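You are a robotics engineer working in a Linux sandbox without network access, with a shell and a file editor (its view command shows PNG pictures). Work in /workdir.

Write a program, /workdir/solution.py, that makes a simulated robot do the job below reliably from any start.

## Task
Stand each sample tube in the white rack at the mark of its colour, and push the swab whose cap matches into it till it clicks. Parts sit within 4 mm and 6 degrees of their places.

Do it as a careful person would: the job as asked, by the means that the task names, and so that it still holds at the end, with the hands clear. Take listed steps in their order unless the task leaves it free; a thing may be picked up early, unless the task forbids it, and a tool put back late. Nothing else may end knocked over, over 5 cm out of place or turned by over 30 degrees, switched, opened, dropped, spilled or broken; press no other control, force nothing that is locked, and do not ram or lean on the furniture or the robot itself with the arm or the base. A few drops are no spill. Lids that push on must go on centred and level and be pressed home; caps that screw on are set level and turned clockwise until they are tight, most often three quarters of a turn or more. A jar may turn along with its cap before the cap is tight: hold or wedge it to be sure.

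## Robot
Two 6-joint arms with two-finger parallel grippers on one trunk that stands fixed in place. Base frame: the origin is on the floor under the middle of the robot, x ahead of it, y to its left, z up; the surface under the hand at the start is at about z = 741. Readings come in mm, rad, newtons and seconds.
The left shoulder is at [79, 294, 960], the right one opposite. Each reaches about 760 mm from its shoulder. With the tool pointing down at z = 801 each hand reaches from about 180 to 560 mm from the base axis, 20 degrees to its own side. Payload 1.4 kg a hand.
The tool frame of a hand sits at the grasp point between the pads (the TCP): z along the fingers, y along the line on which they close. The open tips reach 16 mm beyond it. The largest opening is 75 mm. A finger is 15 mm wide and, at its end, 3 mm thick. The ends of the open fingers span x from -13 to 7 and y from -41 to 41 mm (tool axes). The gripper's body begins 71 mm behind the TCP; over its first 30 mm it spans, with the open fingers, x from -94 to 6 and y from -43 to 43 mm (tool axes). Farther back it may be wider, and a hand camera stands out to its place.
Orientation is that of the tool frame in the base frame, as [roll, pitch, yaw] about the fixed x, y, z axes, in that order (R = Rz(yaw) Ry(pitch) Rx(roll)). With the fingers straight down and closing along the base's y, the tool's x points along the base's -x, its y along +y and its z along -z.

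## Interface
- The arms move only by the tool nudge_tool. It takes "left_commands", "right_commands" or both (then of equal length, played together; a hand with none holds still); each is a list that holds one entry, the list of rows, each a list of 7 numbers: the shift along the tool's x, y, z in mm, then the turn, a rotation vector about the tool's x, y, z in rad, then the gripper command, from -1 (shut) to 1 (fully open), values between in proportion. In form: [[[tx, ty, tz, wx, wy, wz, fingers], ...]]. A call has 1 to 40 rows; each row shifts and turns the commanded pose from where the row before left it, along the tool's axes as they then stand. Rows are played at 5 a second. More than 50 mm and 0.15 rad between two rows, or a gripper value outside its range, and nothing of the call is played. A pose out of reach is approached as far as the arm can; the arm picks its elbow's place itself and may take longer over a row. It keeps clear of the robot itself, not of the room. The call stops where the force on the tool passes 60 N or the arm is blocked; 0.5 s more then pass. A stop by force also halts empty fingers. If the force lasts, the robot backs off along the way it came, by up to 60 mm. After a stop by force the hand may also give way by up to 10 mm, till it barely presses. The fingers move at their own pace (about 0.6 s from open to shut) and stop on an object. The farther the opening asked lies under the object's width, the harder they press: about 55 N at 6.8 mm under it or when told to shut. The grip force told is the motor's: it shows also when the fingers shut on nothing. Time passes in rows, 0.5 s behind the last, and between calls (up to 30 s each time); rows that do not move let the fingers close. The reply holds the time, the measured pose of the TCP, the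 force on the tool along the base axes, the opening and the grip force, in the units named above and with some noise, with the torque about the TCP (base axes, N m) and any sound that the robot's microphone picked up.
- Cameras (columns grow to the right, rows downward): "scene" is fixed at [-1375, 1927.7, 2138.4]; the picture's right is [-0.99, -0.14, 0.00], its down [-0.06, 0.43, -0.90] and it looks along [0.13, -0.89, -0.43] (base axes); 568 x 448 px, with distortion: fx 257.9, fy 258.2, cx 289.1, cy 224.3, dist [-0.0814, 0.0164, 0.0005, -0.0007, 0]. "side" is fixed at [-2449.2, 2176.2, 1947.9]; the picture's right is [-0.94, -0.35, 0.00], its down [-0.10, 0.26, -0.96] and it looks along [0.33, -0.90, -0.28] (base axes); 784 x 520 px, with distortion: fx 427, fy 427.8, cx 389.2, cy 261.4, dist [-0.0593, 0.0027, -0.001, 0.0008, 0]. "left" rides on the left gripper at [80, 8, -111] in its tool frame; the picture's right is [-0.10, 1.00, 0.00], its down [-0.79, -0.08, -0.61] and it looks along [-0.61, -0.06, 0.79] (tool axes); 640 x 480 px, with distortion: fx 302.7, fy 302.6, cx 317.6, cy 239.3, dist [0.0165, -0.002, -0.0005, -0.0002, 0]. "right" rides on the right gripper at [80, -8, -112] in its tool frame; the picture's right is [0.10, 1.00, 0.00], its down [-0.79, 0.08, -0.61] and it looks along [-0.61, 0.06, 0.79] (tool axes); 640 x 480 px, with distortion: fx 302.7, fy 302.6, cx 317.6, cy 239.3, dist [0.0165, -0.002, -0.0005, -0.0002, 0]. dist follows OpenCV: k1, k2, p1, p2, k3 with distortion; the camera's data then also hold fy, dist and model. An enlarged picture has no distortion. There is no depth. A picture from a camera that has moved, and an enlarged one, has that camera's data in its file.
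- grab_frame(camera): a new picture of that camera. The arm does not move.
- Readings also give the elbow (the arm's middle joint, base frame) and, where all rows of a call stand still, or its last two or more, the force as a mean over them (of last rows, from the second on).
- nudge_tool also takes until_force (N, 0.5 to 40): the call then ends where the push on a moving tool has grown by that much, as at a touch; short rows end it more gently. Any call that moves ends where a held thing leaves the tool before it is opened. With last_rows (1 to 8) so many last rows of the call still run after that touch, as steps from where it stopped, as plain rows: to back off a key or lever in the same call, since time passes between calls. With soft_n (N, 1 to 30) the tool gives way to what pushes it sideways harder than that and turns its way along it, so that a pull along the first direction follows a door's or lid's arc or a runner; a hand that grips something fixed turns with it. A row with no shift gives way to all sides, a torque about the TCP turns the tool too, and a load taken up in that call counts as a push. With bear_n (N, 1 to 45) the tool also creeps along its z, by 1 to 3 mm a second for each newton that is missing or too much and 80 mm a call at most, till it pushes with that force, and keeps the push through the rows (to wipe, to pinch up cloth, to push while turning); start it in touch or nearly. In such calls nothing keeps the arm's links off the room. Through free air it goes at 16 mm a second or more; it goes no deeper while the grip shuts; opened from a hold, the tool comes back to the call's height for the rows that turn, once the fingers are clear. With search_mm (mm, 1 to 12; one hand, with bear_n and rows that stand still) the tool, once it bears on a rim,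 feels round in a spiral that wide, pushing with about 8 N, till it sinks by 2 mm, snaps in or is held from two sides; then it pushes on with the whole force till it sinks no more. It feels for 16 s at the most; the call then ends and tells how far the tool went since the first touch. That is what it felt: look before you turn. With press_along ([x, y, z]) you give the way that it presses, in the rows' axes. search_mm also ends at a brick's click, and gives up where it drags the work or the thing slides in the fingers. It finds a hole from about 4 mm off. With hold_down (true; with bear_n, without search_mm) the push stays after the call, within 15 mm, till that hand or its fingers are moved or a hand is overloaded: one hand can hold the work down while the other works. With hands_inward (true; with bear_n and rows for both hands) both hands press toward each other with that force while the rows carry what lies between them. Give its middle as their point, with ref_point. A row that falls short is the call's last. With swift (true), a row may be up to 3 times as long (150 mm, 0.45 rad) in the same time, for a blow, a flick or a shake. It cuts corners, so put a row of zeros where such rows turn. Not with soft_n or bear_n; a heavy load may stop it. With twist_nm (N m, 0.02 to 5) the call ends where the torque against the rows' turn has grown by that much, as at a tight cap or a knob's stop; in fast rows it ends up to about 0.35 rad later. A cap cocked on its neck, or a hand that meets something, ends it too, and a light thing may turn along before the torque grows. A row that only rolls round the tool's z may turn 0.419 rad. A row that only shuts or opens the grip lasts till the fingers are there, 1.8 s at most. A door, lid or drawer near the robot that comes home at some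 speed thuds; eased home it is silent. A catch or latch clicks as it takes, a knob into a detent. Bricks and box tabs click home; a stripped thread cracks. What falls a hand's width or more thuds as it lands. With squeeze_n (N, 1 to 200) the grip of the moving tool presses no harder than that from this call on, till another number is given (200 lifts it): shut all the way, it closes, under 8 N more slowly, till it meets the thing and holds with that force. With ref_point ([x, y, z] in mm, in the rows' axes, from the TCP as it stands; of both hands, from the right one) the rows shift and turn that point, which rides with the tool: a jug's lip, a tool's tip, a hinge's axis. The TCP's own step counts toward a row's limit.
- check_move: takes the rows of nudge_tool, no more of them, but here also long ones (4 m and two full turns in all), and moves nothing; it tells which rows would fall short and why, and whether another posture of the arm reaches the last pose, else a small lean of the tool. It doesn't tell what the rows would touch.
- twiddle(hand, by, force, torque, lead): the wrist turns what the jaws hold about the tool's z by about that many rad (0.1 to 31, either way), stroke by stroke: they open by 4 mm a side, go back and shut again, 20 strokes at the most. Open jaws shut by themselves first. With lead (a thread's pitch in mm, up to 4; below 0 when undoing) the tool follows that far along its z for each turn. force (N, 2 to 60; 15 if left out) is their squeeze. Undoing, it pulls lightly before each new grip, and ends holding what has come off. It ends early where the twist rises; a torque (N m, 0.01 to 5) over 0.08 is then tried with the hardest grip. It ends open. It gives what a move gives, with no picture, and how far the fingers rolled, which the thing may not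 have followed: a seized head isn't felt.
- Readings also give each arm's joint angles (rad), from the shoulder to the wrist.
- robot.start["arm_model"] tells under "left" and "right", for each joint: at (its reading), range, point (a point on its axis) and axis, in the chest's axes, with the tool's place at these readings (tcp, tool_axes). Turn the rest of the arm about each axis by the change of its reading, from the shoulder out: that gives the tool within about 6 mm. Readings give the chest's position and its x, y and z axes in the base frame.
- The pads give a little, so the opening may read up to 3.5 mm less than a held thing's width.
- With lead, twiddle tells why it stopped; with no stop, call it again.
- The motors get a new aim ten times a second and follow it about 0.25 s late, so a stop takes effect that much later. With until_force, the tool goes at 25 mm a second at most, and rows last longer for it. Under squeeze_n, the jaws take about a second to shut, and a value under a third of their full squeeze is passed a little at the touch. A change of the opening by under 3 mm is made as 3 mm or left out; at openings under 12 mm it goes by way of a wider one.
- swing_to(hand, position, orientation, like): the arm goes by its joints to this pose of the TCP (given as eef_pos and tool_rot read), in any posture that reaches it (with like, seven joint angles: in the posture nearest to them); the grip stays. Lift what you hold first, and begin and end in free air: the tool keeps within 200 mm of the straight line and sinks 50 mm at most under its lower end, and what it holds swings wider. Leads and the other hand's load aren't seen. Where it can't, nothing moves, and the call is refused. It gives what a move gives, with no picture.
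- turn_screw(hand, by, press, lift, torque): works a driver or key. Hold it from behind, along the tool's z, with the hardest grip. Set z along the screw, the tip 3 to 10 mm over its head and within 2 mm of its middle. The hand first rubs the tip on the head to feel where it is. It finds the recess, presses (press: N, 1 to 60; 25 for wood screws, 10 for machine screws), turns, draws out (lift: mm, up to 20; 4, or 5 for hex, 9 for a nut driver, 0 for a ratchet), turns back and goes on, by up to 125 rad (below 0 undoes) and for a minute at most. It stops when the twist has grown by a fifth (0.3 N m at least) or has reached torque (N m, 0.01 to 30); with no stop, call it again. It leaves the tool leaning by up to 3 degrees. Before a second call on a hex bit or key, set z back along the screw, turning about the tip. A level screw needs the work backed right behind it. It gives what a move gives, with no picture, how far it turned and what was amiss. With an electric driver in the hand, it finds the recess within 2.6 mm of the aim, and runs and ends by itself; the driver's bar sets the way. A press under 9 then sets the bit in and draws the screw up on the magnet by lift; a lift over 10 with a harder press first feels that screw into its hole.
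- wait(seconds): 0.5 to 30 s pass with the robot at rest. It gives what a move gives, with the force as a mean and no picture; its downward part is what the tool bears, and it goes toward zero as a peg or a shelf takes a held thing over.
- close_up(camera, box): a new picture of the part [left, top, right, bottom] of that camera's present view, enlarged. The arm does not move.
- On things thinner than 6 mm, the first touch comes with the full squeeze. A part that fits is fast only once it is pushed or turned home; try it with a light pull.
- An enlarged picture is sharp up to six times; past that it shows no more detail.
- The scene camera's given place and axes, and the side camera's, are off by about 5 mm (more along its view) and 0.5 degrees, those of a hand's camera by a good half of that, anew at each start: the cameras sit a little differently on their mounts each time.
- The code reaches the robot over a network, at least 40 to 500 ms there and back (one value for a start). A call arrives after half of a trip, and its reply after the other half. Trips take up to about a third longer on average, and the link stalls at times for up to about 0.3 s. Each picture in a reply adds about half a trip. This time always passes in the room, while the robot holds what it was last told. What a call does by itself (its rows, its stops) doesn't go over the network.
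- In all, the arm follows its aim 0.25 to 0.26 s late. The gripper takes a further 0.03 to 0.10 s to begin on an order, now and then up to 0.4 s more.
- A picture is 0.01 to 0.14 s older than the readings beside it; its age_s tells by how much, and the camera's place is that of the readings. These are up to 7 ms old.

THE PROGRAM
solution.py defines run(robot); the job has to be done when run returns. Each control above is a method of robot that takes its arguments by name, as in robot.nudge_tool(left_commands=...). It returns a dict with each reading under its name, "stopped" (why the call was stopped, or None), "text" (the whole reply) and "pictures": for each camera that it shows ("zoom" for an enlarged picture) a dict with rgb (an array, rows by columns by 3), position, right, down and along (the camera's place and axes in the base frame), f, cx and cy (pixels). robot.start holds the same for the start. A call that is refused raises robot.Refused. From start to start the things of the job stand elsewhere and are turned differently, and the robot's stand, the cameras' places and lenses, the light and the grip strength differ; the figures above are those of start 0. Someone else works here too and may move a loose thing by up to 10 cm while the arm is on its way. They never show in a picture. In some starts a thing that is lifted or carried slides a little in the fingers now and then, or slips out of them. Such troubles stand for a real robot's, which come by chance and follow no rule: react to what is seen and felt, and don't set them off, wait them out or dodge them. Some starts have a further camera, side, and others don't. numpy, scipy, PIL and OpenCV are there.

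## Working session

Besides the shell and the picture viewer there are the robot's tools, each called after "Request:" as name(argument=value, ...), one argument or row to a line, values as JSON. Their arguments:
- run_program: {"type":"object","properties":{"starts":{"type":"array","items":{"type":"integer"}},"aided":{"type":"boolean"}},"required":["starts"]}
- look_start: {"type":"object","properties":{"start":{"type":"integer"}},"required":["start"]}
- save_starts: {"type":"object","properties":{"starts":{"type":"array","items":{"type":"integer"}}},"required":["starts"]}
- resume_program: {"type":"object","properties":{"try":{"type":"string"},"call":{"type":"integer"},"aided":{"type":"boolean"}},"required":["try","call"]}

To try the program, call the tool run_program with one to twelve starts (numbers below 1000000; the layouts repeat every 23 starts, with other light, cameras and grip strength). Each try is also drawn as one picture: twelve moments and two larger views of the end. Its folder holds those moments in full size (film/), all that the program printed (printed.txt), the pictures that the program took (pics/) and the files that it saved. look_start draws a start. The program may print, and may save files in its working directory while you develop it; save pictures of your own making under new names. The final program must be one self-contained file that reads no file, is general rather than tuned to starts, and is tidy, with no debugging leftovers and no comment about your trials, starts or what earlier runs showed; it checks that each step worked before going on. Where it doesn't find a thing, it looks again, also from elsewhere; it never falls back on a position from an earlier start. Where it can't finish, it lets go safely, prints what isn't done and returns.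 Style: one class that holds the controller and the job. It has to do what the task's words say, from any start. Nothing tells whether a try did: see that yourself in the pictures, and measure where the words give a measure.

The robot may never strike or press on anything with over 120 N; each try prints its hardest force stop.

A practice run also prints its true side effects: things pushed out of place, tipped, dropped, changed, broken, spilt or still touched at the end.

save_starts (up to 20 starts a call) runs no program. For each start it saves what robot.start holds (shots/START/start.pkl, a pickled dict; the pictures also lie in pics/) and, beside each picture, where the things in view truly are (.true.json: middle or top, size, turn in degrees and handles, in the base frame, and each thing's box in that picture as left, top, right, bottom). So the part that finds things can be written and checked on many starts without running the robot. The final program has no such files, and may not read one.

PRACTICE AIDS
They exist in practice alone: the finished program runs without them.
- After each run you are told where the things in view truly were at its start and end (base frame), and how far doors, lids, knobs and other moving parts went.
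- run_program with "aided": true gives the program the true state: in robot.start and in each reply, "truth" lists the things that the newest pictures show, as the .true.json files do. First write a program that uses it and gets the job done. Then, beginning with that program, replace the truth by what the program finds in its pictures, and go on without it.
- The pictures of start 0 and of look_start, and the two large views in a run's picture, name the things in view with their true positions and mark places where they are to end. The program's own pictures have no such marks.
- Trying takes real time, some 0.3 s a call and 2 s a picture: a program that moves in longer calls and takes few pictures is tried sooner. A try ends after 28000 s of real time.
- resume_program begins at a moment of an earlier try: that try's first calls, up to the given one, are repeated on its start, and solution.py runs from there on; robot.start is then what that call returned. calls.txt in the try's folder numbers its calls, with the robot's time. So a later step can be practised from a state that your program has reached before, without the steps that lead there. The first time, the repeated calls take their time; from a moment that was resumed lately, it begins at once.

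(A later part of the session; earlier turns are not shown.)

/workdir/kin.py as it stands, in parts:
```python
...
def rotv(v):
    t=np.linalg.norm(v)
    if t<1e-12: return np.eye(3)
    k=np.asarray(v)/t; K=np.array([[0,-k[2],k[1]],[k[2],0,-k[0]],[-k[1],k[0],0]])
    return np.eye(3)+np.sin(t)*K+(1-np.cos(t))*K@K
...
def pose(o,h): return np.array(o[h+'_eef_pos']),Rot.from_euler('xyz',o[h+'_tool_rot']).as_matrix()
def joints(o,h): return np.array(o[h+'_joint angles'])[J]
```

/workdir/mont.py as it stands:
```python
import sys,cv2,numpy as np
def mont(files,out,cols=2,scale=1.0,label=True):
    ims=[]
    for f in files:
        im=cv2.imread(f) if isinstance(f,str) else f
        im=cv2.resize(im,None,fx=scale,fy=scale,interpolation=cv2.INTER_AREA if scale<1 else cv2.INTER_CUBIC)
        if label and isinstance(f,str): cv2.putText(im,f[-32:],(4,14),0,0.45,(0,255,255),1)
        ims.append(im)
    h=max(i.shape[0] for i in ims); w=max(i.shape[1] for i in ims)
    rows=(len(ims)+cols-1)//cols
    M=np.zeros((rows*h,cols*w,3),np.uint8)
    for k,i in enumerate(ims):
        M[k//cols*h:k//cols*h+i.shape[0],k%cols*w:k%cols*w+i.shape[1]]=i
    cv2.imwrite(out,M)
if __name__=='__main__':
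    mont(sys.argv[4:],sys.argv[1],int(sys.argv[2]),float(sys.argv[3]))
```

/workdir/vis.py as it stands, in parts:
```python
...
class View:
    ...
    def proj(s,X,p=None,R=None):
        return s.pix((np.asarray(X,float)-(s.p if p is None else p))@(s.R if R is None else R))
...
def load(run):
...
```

```bash
cd /workdir; cat > ba.py <<'E'
from vis import *
from mont import mont
import sys
HUE={'red':0,'yellow':44,'green':140,'blue':218,'purple':278}
def huemaps(v):
    hsv=cv2.cvtColor(cv2.GaussianBlur(v.img,(0,0),0.7)/255,cv2.COLOR_RGB2HSV); H,S,Vv=cv2.split(hsv)
    out={}
    for c,h in HUE.items():
        d=(H-h+180)%360-180
        s0={'red':.6,'yellow':.6}.get(c,.3)
        out[c]=(np.exp(-(d/(14 if c in('red','yellow') else 30))**2)*np.clip((S-s0)/.1+.5,0,1)*(Vv>0.13)).astype(np.float32)
    return out
def samp(img,x):
    x=np.asarray(x,np.float32); sh=x.shape[:-1]; x=x.reshape(-1,2); n=len(x); m=-n%1000
    x=np.vstack([x,np.zeros((m,2),np.float32)]).reshape(-1,1000,2)
    r=cv2.remap(img,x,None,cv2.INTER_LINEAR,borderMode=cv2.BORDER_REPLICATE)
    return r.reshape(n+m,-1)[:n].reshape(sh+img.shape[2:])
def line(a,b,out,n):
    t=np.linspace(.1,.9,n)[:,None]; a=np.array(a,float); b=np.array(b,float)
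    return a+t*(b-a),np.tile((b-a)/np.linalg.norm(b-a),(n,1)),np.tile(np.array(out,float),(n,1))
def arc(c,r,a0,a1,n,out):
    a=np.linspace(a0,a1,n); e=np.c_[np.cos(a),np.sin(a),0*a]
    return np.array(c)+r*e,np.c_[-np.sin(a),np.cos(a),0*a],(e if out is None else np.tile(np.array(out,float),(n,1)))
G=dict(rx=448.,ry=48.,rz=786.,ryaw=0.,pitch=46.5,ma=14.5,mw0=14.,mw1=27.,mz=0.2,front=30.,fz0=-7.,fz1=-24.,fa=14.5,back=-27.,half=115.,hr=9.3,hz=-1.5,fw=30.2,
       tr=8.7,b0=8.,b1=28.,l1=52.,tx=395.8,ty=307.8,tyaw=-37.7,tp=42.2,tz=836.2,
       sx=404.,sy=-184.,syaw=5.5,sp=42.2,sz=851.4,cr=7.5,cc=1.2,fr=9.,f0=21.,f1=25.5,fc=1.)
RC=['purple','blue','green','yellow','red']; TC=['yellow','blue','purple','red','green']; SC=['blue','red','green','purple','yellow']
def Rz(a): return rotv([0,0,np.radians(a)])
def model(g,cam,vis=None):
    E=[]; R=Rz(g['ryaw']); o=np.array([g['rx'],g['ry'],g['rz']]); c=R.T@(cam-o)
    def add(e,kind,col,ok=True): E.append((e[0]@R.T+o,e[1]@R.T,e[2]@R.T,kind,col,ok))
    for k in range(5):
        y=(k-2)*g['pitch']; a=g['ma']; x0,x1,z=-g['mw0'],-g['mw1'],g['mz']
        for e in [line((x0,y-a,z),(x0,y+a,z),(1,0,0),6),line((x1,y-a,z),(x1,y+a,z),(-1,0,0),6),line((x0,y-a,z),(x1,y-a,z),(0,-1,0),4),line((x0,y+a,z),(x1,y+a,z),(0,1,0),4)]: add(e,'mark',RC[k])
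        x=-g['fw']; a=g['fa']; z0,z1=g['fz0'],g['fz1']; ok=(x-c[0])>0.25*np.linalg.norm(c-[x,y,0])
        for e in [line((x,y-a,z0),(x,y+a,z0),(0,0,1),6),line((x,y-a,z1),(x,y+a,z1),(0,0,-1),6),line((x,y-a,z0),(x,y-a,z1),(0,-1,0),4),line((x,y+a,z0),(x,y+a,z1),(0,1,0),4)]: add(e,'fmark',RC[k],ok)
        add(arc((0,y,g['hz']),g['hr'],0,2*np.pi*15/16,16,None),'hole',None)
    add(line((-g['back'],-g['half'],0),(-g['back'],g['half'],0),(1,0,0),20),'white',None,c[0]<-g['back']-10)
    for sg in(-1,1): add(line((-g['back'],sg*g['half'],0),(-g['front'],sg*g['half'],0),(0,sg,0),8),'white',None,sg*c[1]<g['half']-10)
    R=np.eye(3)
    for k in range(5):
        o=np.array([g['tx'],g['ty'],g['tz']])+Rz(g['tyaw'])[:,0]*(k-2)*g['tp']; c=cam-o; a=np.arctan2(c[1],c[0]); r=g['tr']; b=np.arccos(min(1,r/np.hypot(*c[:2]))); ok=np.hypot(*c[:2])>0.5*c[2]
        for sg in(-1,1):
            e=np.array([np.cos(a+sg*b),np.sin(a+sg*b),0]); add(line(r*e-[0,0,g['b0']],r*e-[0,0,g['b1']],e,6),'band',TC[k],ok)
        add(arc((0,0,-g['b0']),r,a-1,a+1,7,(0,0,1)),'band',TC[k],ok); add(arc((0,0,-g['b1']),r,a-1,a+1,7,(0,0,-1)),'band',TC[k],ok)
    for k in range(5):
        o=np.array([g['sx'],g['sy'],g['sz']])+Rz(g['syaw'])[:,0]*(k-2)*g['sp']; c=cam-o; a=np.arctan2(c[1],c[0]); r=g['cr']; b=np.arccos(min(1,r/np.hypot(*c[:2]))); ok=np.hypot(*c[:2])>0.5*c[2]
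        for sg in(-1,1):
            e=np.array([np.cos(a+sg*b),np.sin(a+sg*b),0]); add(line(r*e-[0,0,2],r*e-[0,0,14],e,5),'cap',SC[k],ok)
            add(line(g['fr']*e-[0,0,g['f0']+1],g['fr']*e-[0,0,g['f1']],e,2),'cap',SC[k],ok)
        st=np.hypot(*c[:2])>c[2]
        add(arc((0,0,0 if st else -g['cc']),r-g['cc'] if st else r,a+np.pi-.9,a+np.pi+.9,7,None),'cap',SC[k],ok); add(arc((0,0,-g['f1']),g['fr'],a-1.1,a+1.1,7,None),'cap',SC[k],ok)
    P=np.vstack([e[0] for e in E]); 
    if vis=='P': return P
    return P,np.vstack([e[1] for e in E]),np.vstack([e[2] for e in E]),np.concatenate([[e[3]]*len(e[0]) for e in E]),np.concatenate([[str(e[4])]*len(e[0]) for e in E]),np.concatenate([[e[5]]*len(e[0]) for e in E])
def vpose(v,d): return v.p+d[:3], rotv(d[3:]/300)@v.R
def geom(v,d,g):
    p,R=vpose(v,d); P,T,O,kind,col,ok=model(g,p)
    x=v.proj(P,p,R); t=v.proj(P+T*.1,p,R)-x; n=np.c_[-t[:,1],t[:,0]]; n/=np.linalg.norm(n,axis=1)[:,None]+1e-9
    n*=np.sign(((v.proj(P+O*.1,p,R)-x)*n).sum(1))[:,None]
    ok=ok&(((P-p)@R)[:,2]>60)&(x>8).all(1)&(x<v.size-8).all(1)
    Y=(P-p)@R; ok&=~((Y[:,1]/Y[:,2]>-0.15)&(np.abs(Y[:,0]/Y[:,2])>0.2))&(Y[:,1]/Y[:,2]<0.35)
    return x,n,kind,col,ok
def measure(v,d,g,reach):
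    x,n,kind,col,ok=geom(v,d,g); z=v.f[0]/303
    t=np.arange(-reach*z-3,reach*z+3.01,.5); tg=np.c_[-n[:,1],n[:,0]]
    pts=x[:,None]+t[None,:,None]*n[:,None]
    prof=sum(samp(v.img,pts+s*tg[:,None]) for s in(-1,0,1))/3
    prof=cv2.GaussianBlur(prof,(5,1),1.0)
    gr=prof[:,6:-4]-prof[:,4:-6]; mag=np.linalg.norm(gr,axis=2); like=np.zeros(pts.shape[:2],np.float32)
    for c in HUE: like[col==c]=samp(v.maps[c],pts[col==c])
    sc=mag*np.clip(like[:,1:-9]-like[:,9:-1],0,1)
    h=kind=='hole'; sc[h]=np.clip(gr[h].sum(2),0,None)/1.7
    w=kind=='white'; sc[w]=np.clip(-gr[w][:,:,2],0,None)*1.5
    i=np.clip(sc.argmax(1),2,sc.shape[1]-3); r=np.arange(len(i)); best=sc[r,i]
    i=np.clip(i+np.stack([mag[r,i+j] for j in(-2,-1,0,1,2)],1).argmax(1)-2,1,sc.shape[1]-2)
    a,b,c=mag[r,i-1],mag[r,i],mag[r,i+1]; off=t[5:-5][i]+.5*np.clip((a-c)/(2*(a-2*b+c)-1e-6),-1,1)
    ok&=best>6
    return x+n*off[:,None],n,ok,kind
if __name__=='__main__':
    L,V=load('004_start0'); V=[v for v in V if v.call>0]
    groups=[]
    for v in V:
        v.maps=huemaps(v)
        if not v.zoom: groups.append([])
        groups[-1].append(v)
    D=np.zeros((len(groups),6)); g=dict(G)
    for gi,gr in enumerate(groups):
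        v=gr[0]; x,n,kind,col,ok=geom(v,D[gi],g); best=(-1,)
        sh=np.stack(np.meshgrid(np.arange(-24,25),np.arange(-24,25)),-1).reshape(-1,2); sc=0
        for c in HUE:
            m=ok&(col==c)
            if m.any():
                mp=cv2.GaussianBlur(v.maps[c],(0,0),2); sc=sc+(samp(mp,(x-2*n)[m][None]+sh[:,None])-.5*samp(mp,(x+3*n)[m][None]+sh[:,None])).sum(1)
        s=sh[np.argmax(sc)]; D[gi,3:]=v.R@np.array([s[1],-s[0],0.])
    keys=[k for k in g if k not in('front','l1','f0','fc')]
    sig={k:5. for k in keys}; sig.update(tx=.3,ty=.3,tz=.3,sx=.3,sy=.3,sz=.3,tyaw=.3,syaw=.3,tp=.1,sp=.1,cc=.3,mz=.2)
    for it,reach in enumerate([7,6,5,4,3,3,2,2,1.5,1.5,1.5,1.5]):
        ks=keys if it>0 else []; N=len(ks)+6*len(groups); H=np.zeros((N,N)); b=np.zeros(N); allr=[]
        for gi,gr in enumerate(groups):
            p,R=vpose(gr[0],D[gi]); P=model(g,p,'P'); dP=[(model({**g,k:g[k]+.01},p,'P')-P)/.01 for k in ks]
            for v in gr:
                y,n,ok,kind=measure(v,D[gi],g,reach); p,R=vpose(v,D[gi]); z=(v.f[0]/303)**.7
                f=lambda P,p,R:((v.proj(P[ok],p,R)-y[ok])*n[ok]).sum(1)/z
                r=f(P,p,R); Jm=[(f(P+d*.01,p,R)-r)/.01 for d in dP]+[(f(P,*vpose(v,D[gi]+e*.01))-r)/.01 for e in np.eye(6)]
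                Jm=np.array(Jm).T; w=1/(1+(r/(reach/4))**2)**2/0.5**2; idx=np.r_[np.arange(len(ks)),len(ks)+6*gi+np.arange(6)].astype(int)
                H[np.ix_(idx,idx)]+=Jm.T@(Jm*w[:,None]); b[idx]-=Jm.T@(w*r); allr.append(r); v.res=(y[ok],r,kind[ok])
            idx=len(ks)+6*gi+np.arange(6); H[idx,idx]+=1/8**2; b[idx]-=D[gi]/8**2
        for i,k in enumerate(ks): H[i,i]+=1/sig[k]**2; b[i]-=(g[k]-G[k])/sig[k]**2
        dx=np.linalg.solve(H,b)
        for i,k in enumerate(ks): g[k]+=dx[i]
        D+=dx[len(ks):].reshape(-1,6); r=np.concatenate(allr); print(it,len(r),np.median(np.abs(r)))
    print({k:round(float(x),2) for k,x in g.items()})
    C=np.sqrt(np.diag(np.linalg.inv(H)))[len(ks):].reshape(-1,6); ims=[]; out=[]
    for gi,gr in enumerate(groups):
        v=gr[0]; p,R=vpose(v,D[gi]); print(v.hand,v.call,D[gi,:3],np.degrees(D[gi,3:]/300),'sd',C[gi,:3],np.degrees(C[gi,3:]/300),np.median(np.abs(v.res[1])).round(2))
        out.append(dict(hand=v.hand,q=joints(v.o,v.hand),tool=pose(v.o,v.hand),rp=v.p,rR=v.R,p=p,R=R,sd=C[gi]))
        v=gr[1]; im=v.rgb[:,:,::-1].copy(); x,n,kind,col,ok=geom(v,D[gi],g)
        for u in x[ok]: cv2.circle(im,tuple(np.round(u).astype(int).tolist()),1,(255,255,0),-1)
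        ims.append(im)
    pickle.dump((g,out),open('tmp/ba0.pkl','wb'))
    mont([ims[i] for i in(0,1,3,8,11,12,19,22,23)],'tmp/m1.png',3,1)
E
time python3 ba.py
```

```text
0 8571 2.1366233586437056
1 8627 1.4344737427282186
2 8955 0.6797124759645098
3 8982 0.38961964328031995
4 8989 0.23381315852513684
5 9113 0.1944012240349866
6 8967 0.1758225775183033
7 9040 0.1667942532130729
8 8870 0.1554926601474249
9 8887 0.15212101946200246
10 8939 0.14920590991508892
11 8959 0.14588932191851442
{'rx': 445.36, 'ry': 55.42, 'rz': 777.07, 'ryaw': -2.16, 'pitch': 46.4, 'ma': 14.42, 'mw0': 15.48, 'mw1': 27.81, 'mz': 0.12, 'front': 30.0, 'fz0': -4.05, 'fz1': -18.85, 'fa': 14.44, 'back': -22.81, 'half': 118.68, 'hr': 9.31, 'hz': -2.05, 'fw': 31.07, 'tr': 8.65, 'b0': 9.14, 'b1': 31.29, 'l1': 52.0, 'tx': 395.86, 'ty': 307.67, 'tyaw': -36.34, 'tp': 42.29, 'tz': 836.18, 'sx': 403.87, 'sy': -183.89, 'syaw': 4.68, 'sp': 42.28, 'sz': 851.46, 'cr': 7.72, 'cc': 1.03, 'fr': 8.82, 'f0': 21.0, 'f1': 24.92, 'fc': 1.0}
left 2 [ 8.49 -1.83  2.02] [1.45 2.49 0.17] sd [0.8  0.6  1.03] [0.06 0.15 0.11] 0.14
left 5 [ 7.55 -3.99 -0.78] [2.7  2.55 0.3 ] sd [0.76 0.64 1.04] [0.04 0.13 0.11] 0.19
left 9 [6.65 0.05 0.1 ] [1.54 1.69 0.31] sd [0.74 0.52 1.04] [0.07 0.16 0.11] 0.14
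left 12 [10.58  3.44  1.66] [0.92 1.35 0.54] sd [1.65 0.73 1.16] [0.17 0.37 0.11] 0.1
left 15 [-6.43  4.13  3.17] [ 0.82  1.03 -0.39] sd [4.2  2.67 5.85] [0.7  0.34 0.43] 0.21
left 18 [12.25 -0.34  2.41] [0.52 2.64 0.52] sd [1.07 0.64 0.99] [0.07 0.22 0.11] 0.12
left 21 [10.36 -6.01 -0.59] [1.95 2.97 0.48] sd [0.92 0.74 1.04] [0.06 0.14 0.11] 0.11
left 24 [ 5.94 -0.33  4.31] [0.98 1.72 0.37] sd [1.32 0.83 1.16] [0.11 0.22 0.11] 0.14
left 27 [-2.81  2.56  1.01] [-1.56  1.45  0.59] sd [1.33 0.71 1.28] [0.14 0.24 0.13] 0.13
left 30 [-1.18 -7.12 -3.56] [ 1.49  1.76 -1.11] sd [0.98 1.39 1.37] [0.28 0.24 0.16] 0.39
left 33 [-0.1  -3.02  1.19] [-1.22  1.79  0.69] sd [2.51 2.18 1.72] [0.4  0.43 0.24] 0.42
left 36 [ 1.01  2.09 -1.44] [-0.74  3.56 -1.04] sd [0.82 0.96 1.11] [0.21 0.18 0.16] 0.19
left 40 [4.86 5.74 2.37] [-0.25  4.79 -0.32] sd [0.76 1.22 1.22] [0.22 0.15 0.2 ] 0.17
left 44 [ 4.18 -0.48 -2.44] [-0.28  1.88 -1.01] sd [1.12 0.93 1.49] [0.22 0.28 0.18] 0.19
left 47 [ 1.06  1.98 -9.53] [-1.59  0.99  0.29] sd [1.2  0.54 1.46] [0.11 0.3  0.12] 0.26
left 50 [-3.64 -2.95  4.72] [-1.03  2.11  0.13] sd [1.25 0.95 1.48] [0.12 0.19 0.13] 0.12
right 54 [ 0.57 -1.38 -3.93] [-0.26 -1.7   1.71] sd [1.14 0.95 1.2 ] [0.21 0.3  0.15] 0.3
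right 57 [ 0.71 -0.31 -1.9 ] [-1.09 -1.74  1.2 ] sd [0.6  0.86 0.97] [0.16 0.15 0.11] 0.29
right 60 [-1.96 -0.16 -3.47] [-1.45 -1.52  1.79] sd [1.16 1.42 1.26] [0.36 0.31 0.18] 0.16
right 63 [-3.64 -1.07 -1.09] [-0.78 -1.27  1.68] sd [0.62 1.33 1.29] [0.42 0.09 0.14] 0.2
right 67 [1.55 6.29 0.56] [-1.7  -1.84  1.64] sd [0.89 1.43 1.22] [0.36 0.23 0.15] 0.26
right 70 [ 1.09 -0.58 -2.13] [ 1.12 -1.96  1.52] sd [0.68 0.59 0.66] [0.14 0.13 0.12] 0.4
right 73 [ 3.24 -1.71  6.91] [-1.96 -1.3   1.85] sd [0.66 0.85 0.71] [0.1  0.15 0.06] 0.6
right 77 [ 1.41 -2.59  0.46] [-0.47 -1.31  1.48] sd [1.1  1.15 1.4 ] [0.18 0.23 0.13] 0.35
right 80 [ 4.27 -0.37 -3.9 ] [ 0.11 -1.17 -2.8 ] sd [2.55 1.33 1.66] [0.22 0.57 0.19] 1.0
right 83 [-6.35  1.5  -6.86] [-0.33 -1.5  -2.99] sd [3.16 1.67 4.12] [0.41 0.7  0.47] 1.0
right 86 [-6.52  0.68  4.64] [-1.47 -3.36  0.99] sd [3.5  1.41 4.49] [0.56 0.54 0.36] 0.23
right 89 [ 7.04 -0.29 -3.01] [ 0.76 -2.21 -3.64] sd [2.59 1.54 1.99] [0.25 0.63 0.19] 1.0
right 92 [-0.15 -1.16 -1.27] [-1.11 -2.33 -0.43] sd [3.01 1.57 2.81] [0.37 0.53 0.21] 0.86
real	0m41.278s
user	0m43.556s
sys	0m0.782s
```

View /workdir/tmp/m1.png

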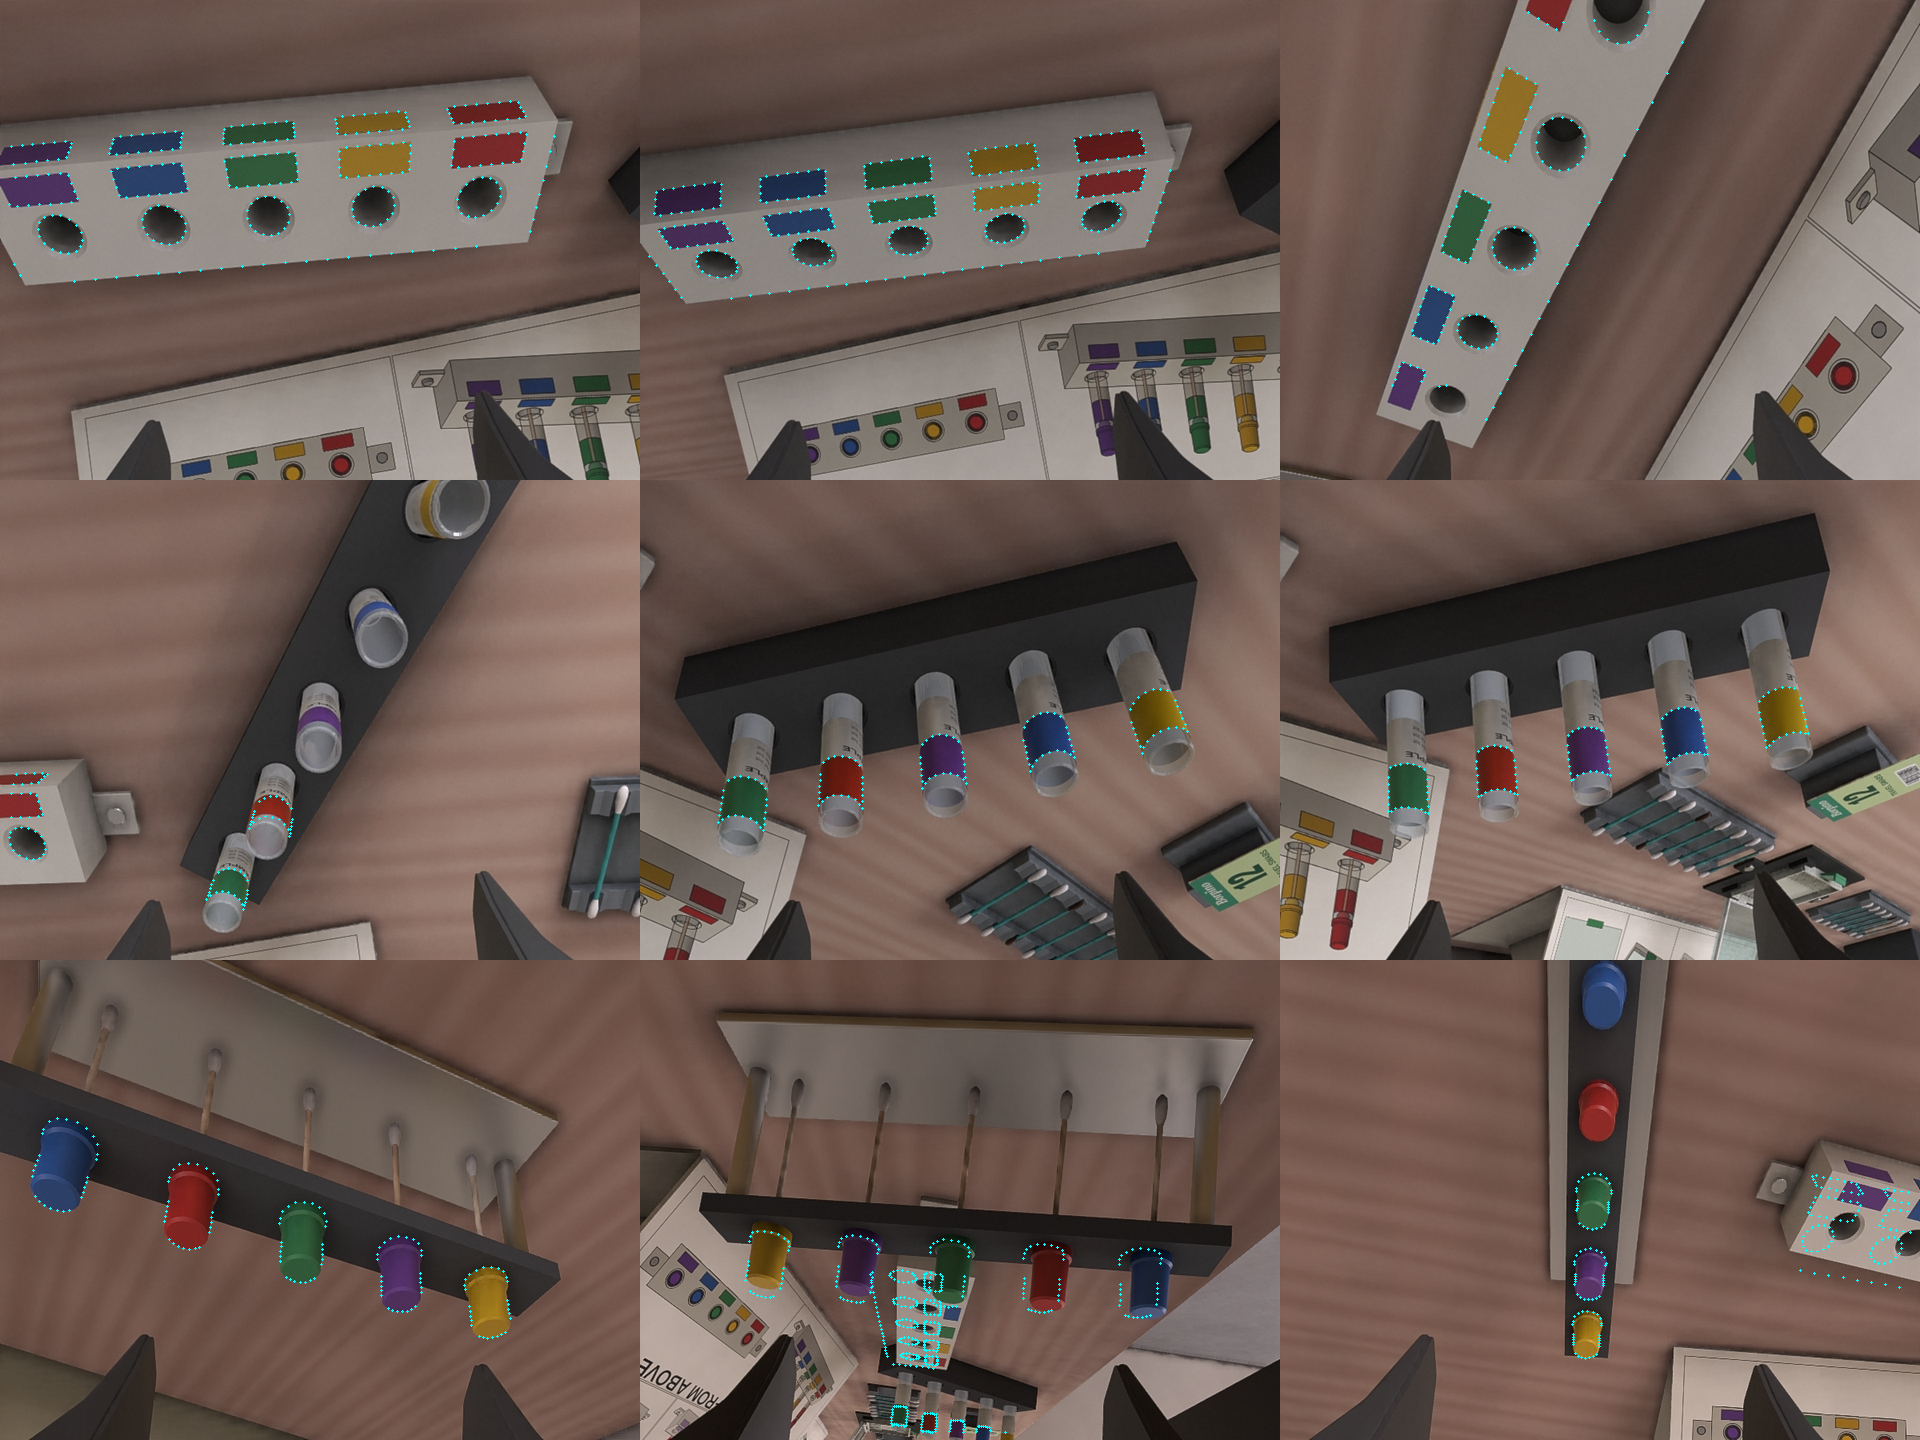

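```bash
cd /workdir; cat > ba2.py <<'E'
from ba import *
L,V=load('004_start0'); V=[v for v in V if v.call>0]
groups=[]
for v in V:
    v.maps=huemaps(v)
    if not v.zoom: groups.append([])
    groups[-1].append(v)
g,_=pickle.load(open('tmp/ba0.pkl','rb')); g.update(tyaw=-37.6,syaw=5.5,rx=452,ry=45,rz=778,ryaw=0)
OBJ=[('mark','fmark','hole','white'),('band',),('cap',)]
for gi,gr in enumerate(groups):
    for v in gr: v.meas=None
    for ob in OBJ:
        d=np.zeros(6); v=gr[0]; x,n,kind,col,ok=geom(v,d,g); ok&=np.isin(kind,ob)
        if (ok&(col!='None')).sum()<45: continue
        sh=np.stack(np.meshgrid(np.arange(-30,31),np.arange(-30,31)),-1).reshape(-1,2); sc=0
        for c in HUE:
            m=ok&(col==c)
            if m.any():
                mp=cv2.GaussianBlur(v.maps[c],(0,0),2); sc=sc+(samp(mp,(x-2*n)[m][None]+sh[:,None])-.5*samp(mp,(x+3*n)[m][None]+sh[:,None])).sum(1)
        s=sh[np.argmax(sc)]; d[3:]=v.R@np.array([s[1],-s[0],0.])
        for reach in [8,7,6,5,4,3,2,2,1.5]:
            H=np.eye(6)/15**2; b=-d/15**2; rs=[]
            for v in gr:
                y,n,ok,kind=measure(v,d,g,reach); ok&=np.isin(kind,ob); p,R=vpose(v,d); P=model(g,p,'P'); z=(v.f[0]/303)**.7
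                f=lambda p,R:((v.proj(P[ok],p,R)-y[ok])*n[ok]).sum(1)/z
                r=f(p,R); Jm=np.array([(f(*vpose(v,d+e*.01))-r)/.01 for e in np.eye(6)]).T; w=1/(1+(r/(reach/3))**2)**2/.25
                H+=Jm.T@(Jm*w[:,None]); b-=Jm.T@(w*r); v.tmp=(y,n,ok); rs.append(r)
            d=d+np.linalg.solve(H,b)
        med=np.median(np.abs(np.concatenate(rs))); print(gi,ob[0],len(np.concatenate(rs)),med.round(2),d)
        if med<0.3:
            for v in gr:
                if v.meas is None: v.meas=[a.copy() for a in v.tmp]
                else:
                    for a,t in zip(v.meas,v.tmp): a[v.tmp[2]]=t[v.tmp[2]]
D=np.zeros((len(groups),6)); G0=dict(g); G0.update(tx=395.8,ty=307.8,tz=836.2,sx=404,sy=-184,sz=851.4,tp=42.2,sp=42.2)
keys=[k for k in g if k not in('front','l1','f0','fc')]
sig={k:5. for k in keys}; sig.update(rx=50,ry=50,tx=.3,ty=.3,tz=.3,sx=.3,sy=.3,sz=.3,tyaw=.3,syaw=.3,tp=.1,sp=.1,cc=.3,mz=.2)
for it,reach in enumerate([100,50,20,8,4,2,2,1.5,1.5,1.5,1.5]):
    ks=keys if it>2 else ['rx','ry','rz','ryaw']; N=len(ks)+6*len(groups); H=np.zeros((N,N)); b=np.zeros(N); allr=[]
    for gi,gr in enumerate(groups):
        p,R=vpose(gr[0],D[gi]); P=model(g,p,'P'); dP=[(model({**g,k:g[k]+.01},p,'P')-P)/.01 for k in ks]
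        for v in gr:
            if it>5: y,n,ok,kind=measure(v,D[gi],g,reach)
            elif v.meas is None: continue
            else: y,n,ok=v.meas
            p,R=vpose(v,D[gi]); z=(v.f[0]/303)**.7
            f=lambda P,p,R:((v.proj(P[ok],p,R)-y[ok])*n[ok]).sum(1)/z
            r=f(P,p,R); Jm=[(f(P+d*.01,p,R)-r)/.01 for d in dP]+[(f(P,*vpose(v,D[gi]+e*.01))-r)/.01 for e in np.eye(6)]
            Jm=np.array(Jm).T; w=1/(1+(r/(reach/4))**2)**2/0.5**2; idx=np.r_[np.arange(len(ks)),len(ks)+6*gi+np.arange(6)].astype(int)
            H[np.ix_(idx,idx)]+=Jm.T@(Jm*w[:,None]); b[idx]-=Jm.T@(w*r); allr.append(r); v.res=r
        idx=len(ks)+6*gi+np.arange(6); H[idx,idx]+=1/10**2; b[idx]-=D[gi]/10**2
    for i,k in enumerate(ks): H[i,i]+=1/sig[k]**2; b[i]-=(g[k]-G0[k])/sig[k]**2
    dx=np.linalg.solve(H,b)
    for i,k in enumerate(ks): g[k]+=dx[i]
    D+=dx[len(ks):].reshape(-1,6); r=np.concatenate(allr); print(it,len(r),np.median(np.abs(r)))
print({k:round(float(x),2) for k,x in g.items()})
C=np.sqrt(np.diag(np.linalg.inv(H)))[len(ks):].reshape(-1,6); ims=[]; out=[]
for gi,gr in enumerate(groups):
    v=gr[0]; p,R=vpose(v,D[gi]); print(v.hand,v.call,D[gi,:3],np.degrees(D[gi,3:]/300),'sd',C[gi,:3],np.degrees(C[gi,3:]/300),np.median(np.abs(v.res)).round(2))
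    out.append(dict(hand=v.hand,q=joints(v.o,v.hand),qc=v.o['qc'][v.hand],tool=pose(v.o,v.hand),rp=v.p,rR=v.R,p=p,R=R,sd=C[gi]))
    v=gr[1]; im=v.rgb[:,:,::-1].copy(); x,n,kind,col,ok=geom(v,D[gi],g)
    for u in x[ok]: cv2.circle(im,tuple(np.round(u).astype(int).tolist()),1,(255,255,0),-1)
    ims.append(im)
pickle.dump((g,out),open('tmp/ba1.pkl','wb'))
mont([ims[i] for i in(0,9,25,26,12,19,22,23,28)],'tmp/m1.png',3,1)
E
time python3 ba2.py | tail -42
```

```text
28 mark 154 0.61 [-28.56  -7.25 -25.64  -2.45 -48.49  -8.95]
0 9126 6.179645970480616
1 9126 0.4350496515175828
2 9126 0.16285706953130996
3 9126 0.15936866126359872
4 9126 0.122696209830912
5 9126 0.11334718017336665
6 12093 0.1377679055533842
7 12146 0.1162106200385728
8 12176 0.11101085892129364
9 12206 0.1088247538636205
10 12204 0.10729439048638184
{'rx': 434.04, 'ry': 60.34, 'rz': 781.07, 'ryaw': -4.78, 'pitch': 45.24, 'ma': 14.07, 'mw0': 15.06, 'mw1': 27.07, 'mz': 0.21, 'front': 30.0, 'fz0': -3.74, 'fz1': -18.3, 'fa': 14.1, 'back': -22.22, 'half': 115.73, 'hr': 9.06, 'hz': -1.98, 'fw': 30.34, 'tr': 8.59, 'b0': 6.21, 'b1': 28.05, 'l1': 52.0, 'tx': 395.74, 'ty': 307.68, 'tyaw': -37.53, 'tp': 42.23, 'tz': 836.22, 'sx': 404.03, 'sy': -184.0, 'syaw': 5.51, 'sp': 42.25, 'sz': 851.36, 'cr': 7.67, 'cc': 1.17, 'fr': 8.78, 'f0': 21.0, 'f1': 25.08, 'fc': 1.0}
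left 2 [3.14 9.04 0.47] [ 1.53  2.71 -2.45] sd [0.48 0.38 0.45] [0.05 0.1  0.06] 0.12
left 5 [ 3.85 10.66 -1.32] [ 2.75  2.67 -2.33] sd [0.4  0.38 0.5 ] [0.03 0.09 0.06] 0.14
left 9 [ 5.2   7.82 -0.84] [ 1.64  1.9  -2.28] sd [0.58 0.4  0.53] [0.06 0.13 0.06] 0.14
left 12 [ 7.89  5.95 -0.35] [ 0.99  1.92 -2.07] sd [1.1  0.47 0.6 ] [0.11 0.25 0.06] 0.1
left 15 [ 7.66  2.7  -3.17] [ 0.26  1.59 -1.9 ] sd [0.71 0.33 0.72] [0.08 0.15 0.06] 0.16
left 18 [2.28 8.67 0.67] [ 0.58  2.89 -2.09] sd [0.66 0.33 0.44] [0.05 0.15 0.05] 0.1
left 21 [ 0.13  8.91 -2.03] [ 1.95  3.16 -2.18] sd [0.44 0.36 0.48] [0.05 0.09 0.05] 0.1
left 24 [4.13 7.06 1.38] [ 1.15  2.24 -2.22] sd [0.73 0.54 0.51] [0.07 0.12 0.06] 0.14
left 27 [2.04 4.99 2.54] [-1.04  1.96 -1.91] sd [1.58 0.62 0.92] [0.14 0.26 0.09] 0.09
left 30 [ 2.52  4.47 -0.09] [-0.43  2.39 -2.4 ] sd [0.49 0.46 0.65] [0.05 0.1  0.06] 0.13
left 33 [-13.87  15.25  27.98] [-3.02  1.61 -3.07] sd [3.95 3.5  2.8 ] [0.63 0.65 0.38] 0.12
left 36 [-2.51  3.99  0.36] [-0.44  3.29 -2.26] sd [0.6  0.61 0.52] [0.11 0.13 0.09] 0.13
left 40 [-1.84  6.41 -1.36] [ 1.06  3.75 -1.6 ] sd [0.5  0.82 0.6 ] [0.13 0.1  0.13] 0.13
left 44 [ 6.19  2.52 -1.02] [-0.68  1.88 -2.21] sd [0.85 0.58 1.05] [0.12 0.22 0.1 ] 0.15
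left 47 [ 6.64  1.87 -3.44] [-0.84  1.49 -1.89] sd [0.67 0.38 0.85] [0.07 0.16 0.06] 0.15
left 50 [3.07 3.99 0.83] [-0.94  2.34 -2.45] sd [0.82 0.69 0.93] [0.09 0.14 0.08] 0.12
right 54 [ 0.39  0.23 -4.3 ] [-1.09 -1.81  2.73] sd [0.89 0.47 0.61] [0.08 0.18 0.07] 0.09
right 57 [ 0.92 -0.82 -2.56] [-1.68 -1.82  2.05] sd [0.5  0.43 0.57] [0.05 0.09 0.06] 0.1
right 60 [-2.68 -1.6  -4.93] [-1.39 -1.75  2.64] sd [0.97 0.76 0.68] [0.13 0.21 0.1 ] 0.09
right 63 [-5.92 -1.97 -2.01] [-0.92 -1.33  2.54] sd [0.54 1.2  1.18] [0.39 0.09 0.1 ] 0.18
right 67 [ 2.55  4.52 -0.59] [-1.51 -1.96  2.42] sd [0.71 0.58 0.79] [0.11 0.17 0.09] 0.24
right 70 [2.47 7.4  1.69] [-1.31 -2.09  2.5 ] sd [0.48 0.37 0.47] [0.04 0.09 0.05] 0.16
right 73 [3.92 4.03 3.5 ] [-1.54 -2.94  2.17] sd [0.48 0.52 0.37] [0.03 0.04 0.05] 0.23
right 77 [ 0.01 -0.26 -3.18] [-1.4  -1.88  2.32] sd [0.82 0.55 0.68] [0.07 0.13 0.07] 0.1
right 80 [ 0.13  3.73 -4.46] [-1.54 -2.41  2.1 ] sd [0.5  0.38 0.51] [0.06 0.11 0.06] 0.07
right 83 [0.26 5.74 0.9 ] [-1.37 -1.96  0.82] sd [2.7  0.57 1.9 ] [0.3  0.49 0.19] 0.61
right 86 [1.41 8.22 0.39] [-1.11 -2.77  1.97] sd [0.98 0.38 0.82] [0.11 0.21 0.06] 0.12
right 89 [ 0.09  1.51 -5.49] [-1.77 -2.13  2.14] sd [0.42 0.35 0.47] [0.04 0.1  0.05] 0.1
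right 92 [-2.94  3.76  3.43] [-1.13 -0.82  0.5 ] sd [5.35 2.56 3.58] [0.66 0.88 0.35] 0.84
real	0m40.550s
user	0m45.147s
sys	0m0.806s
```

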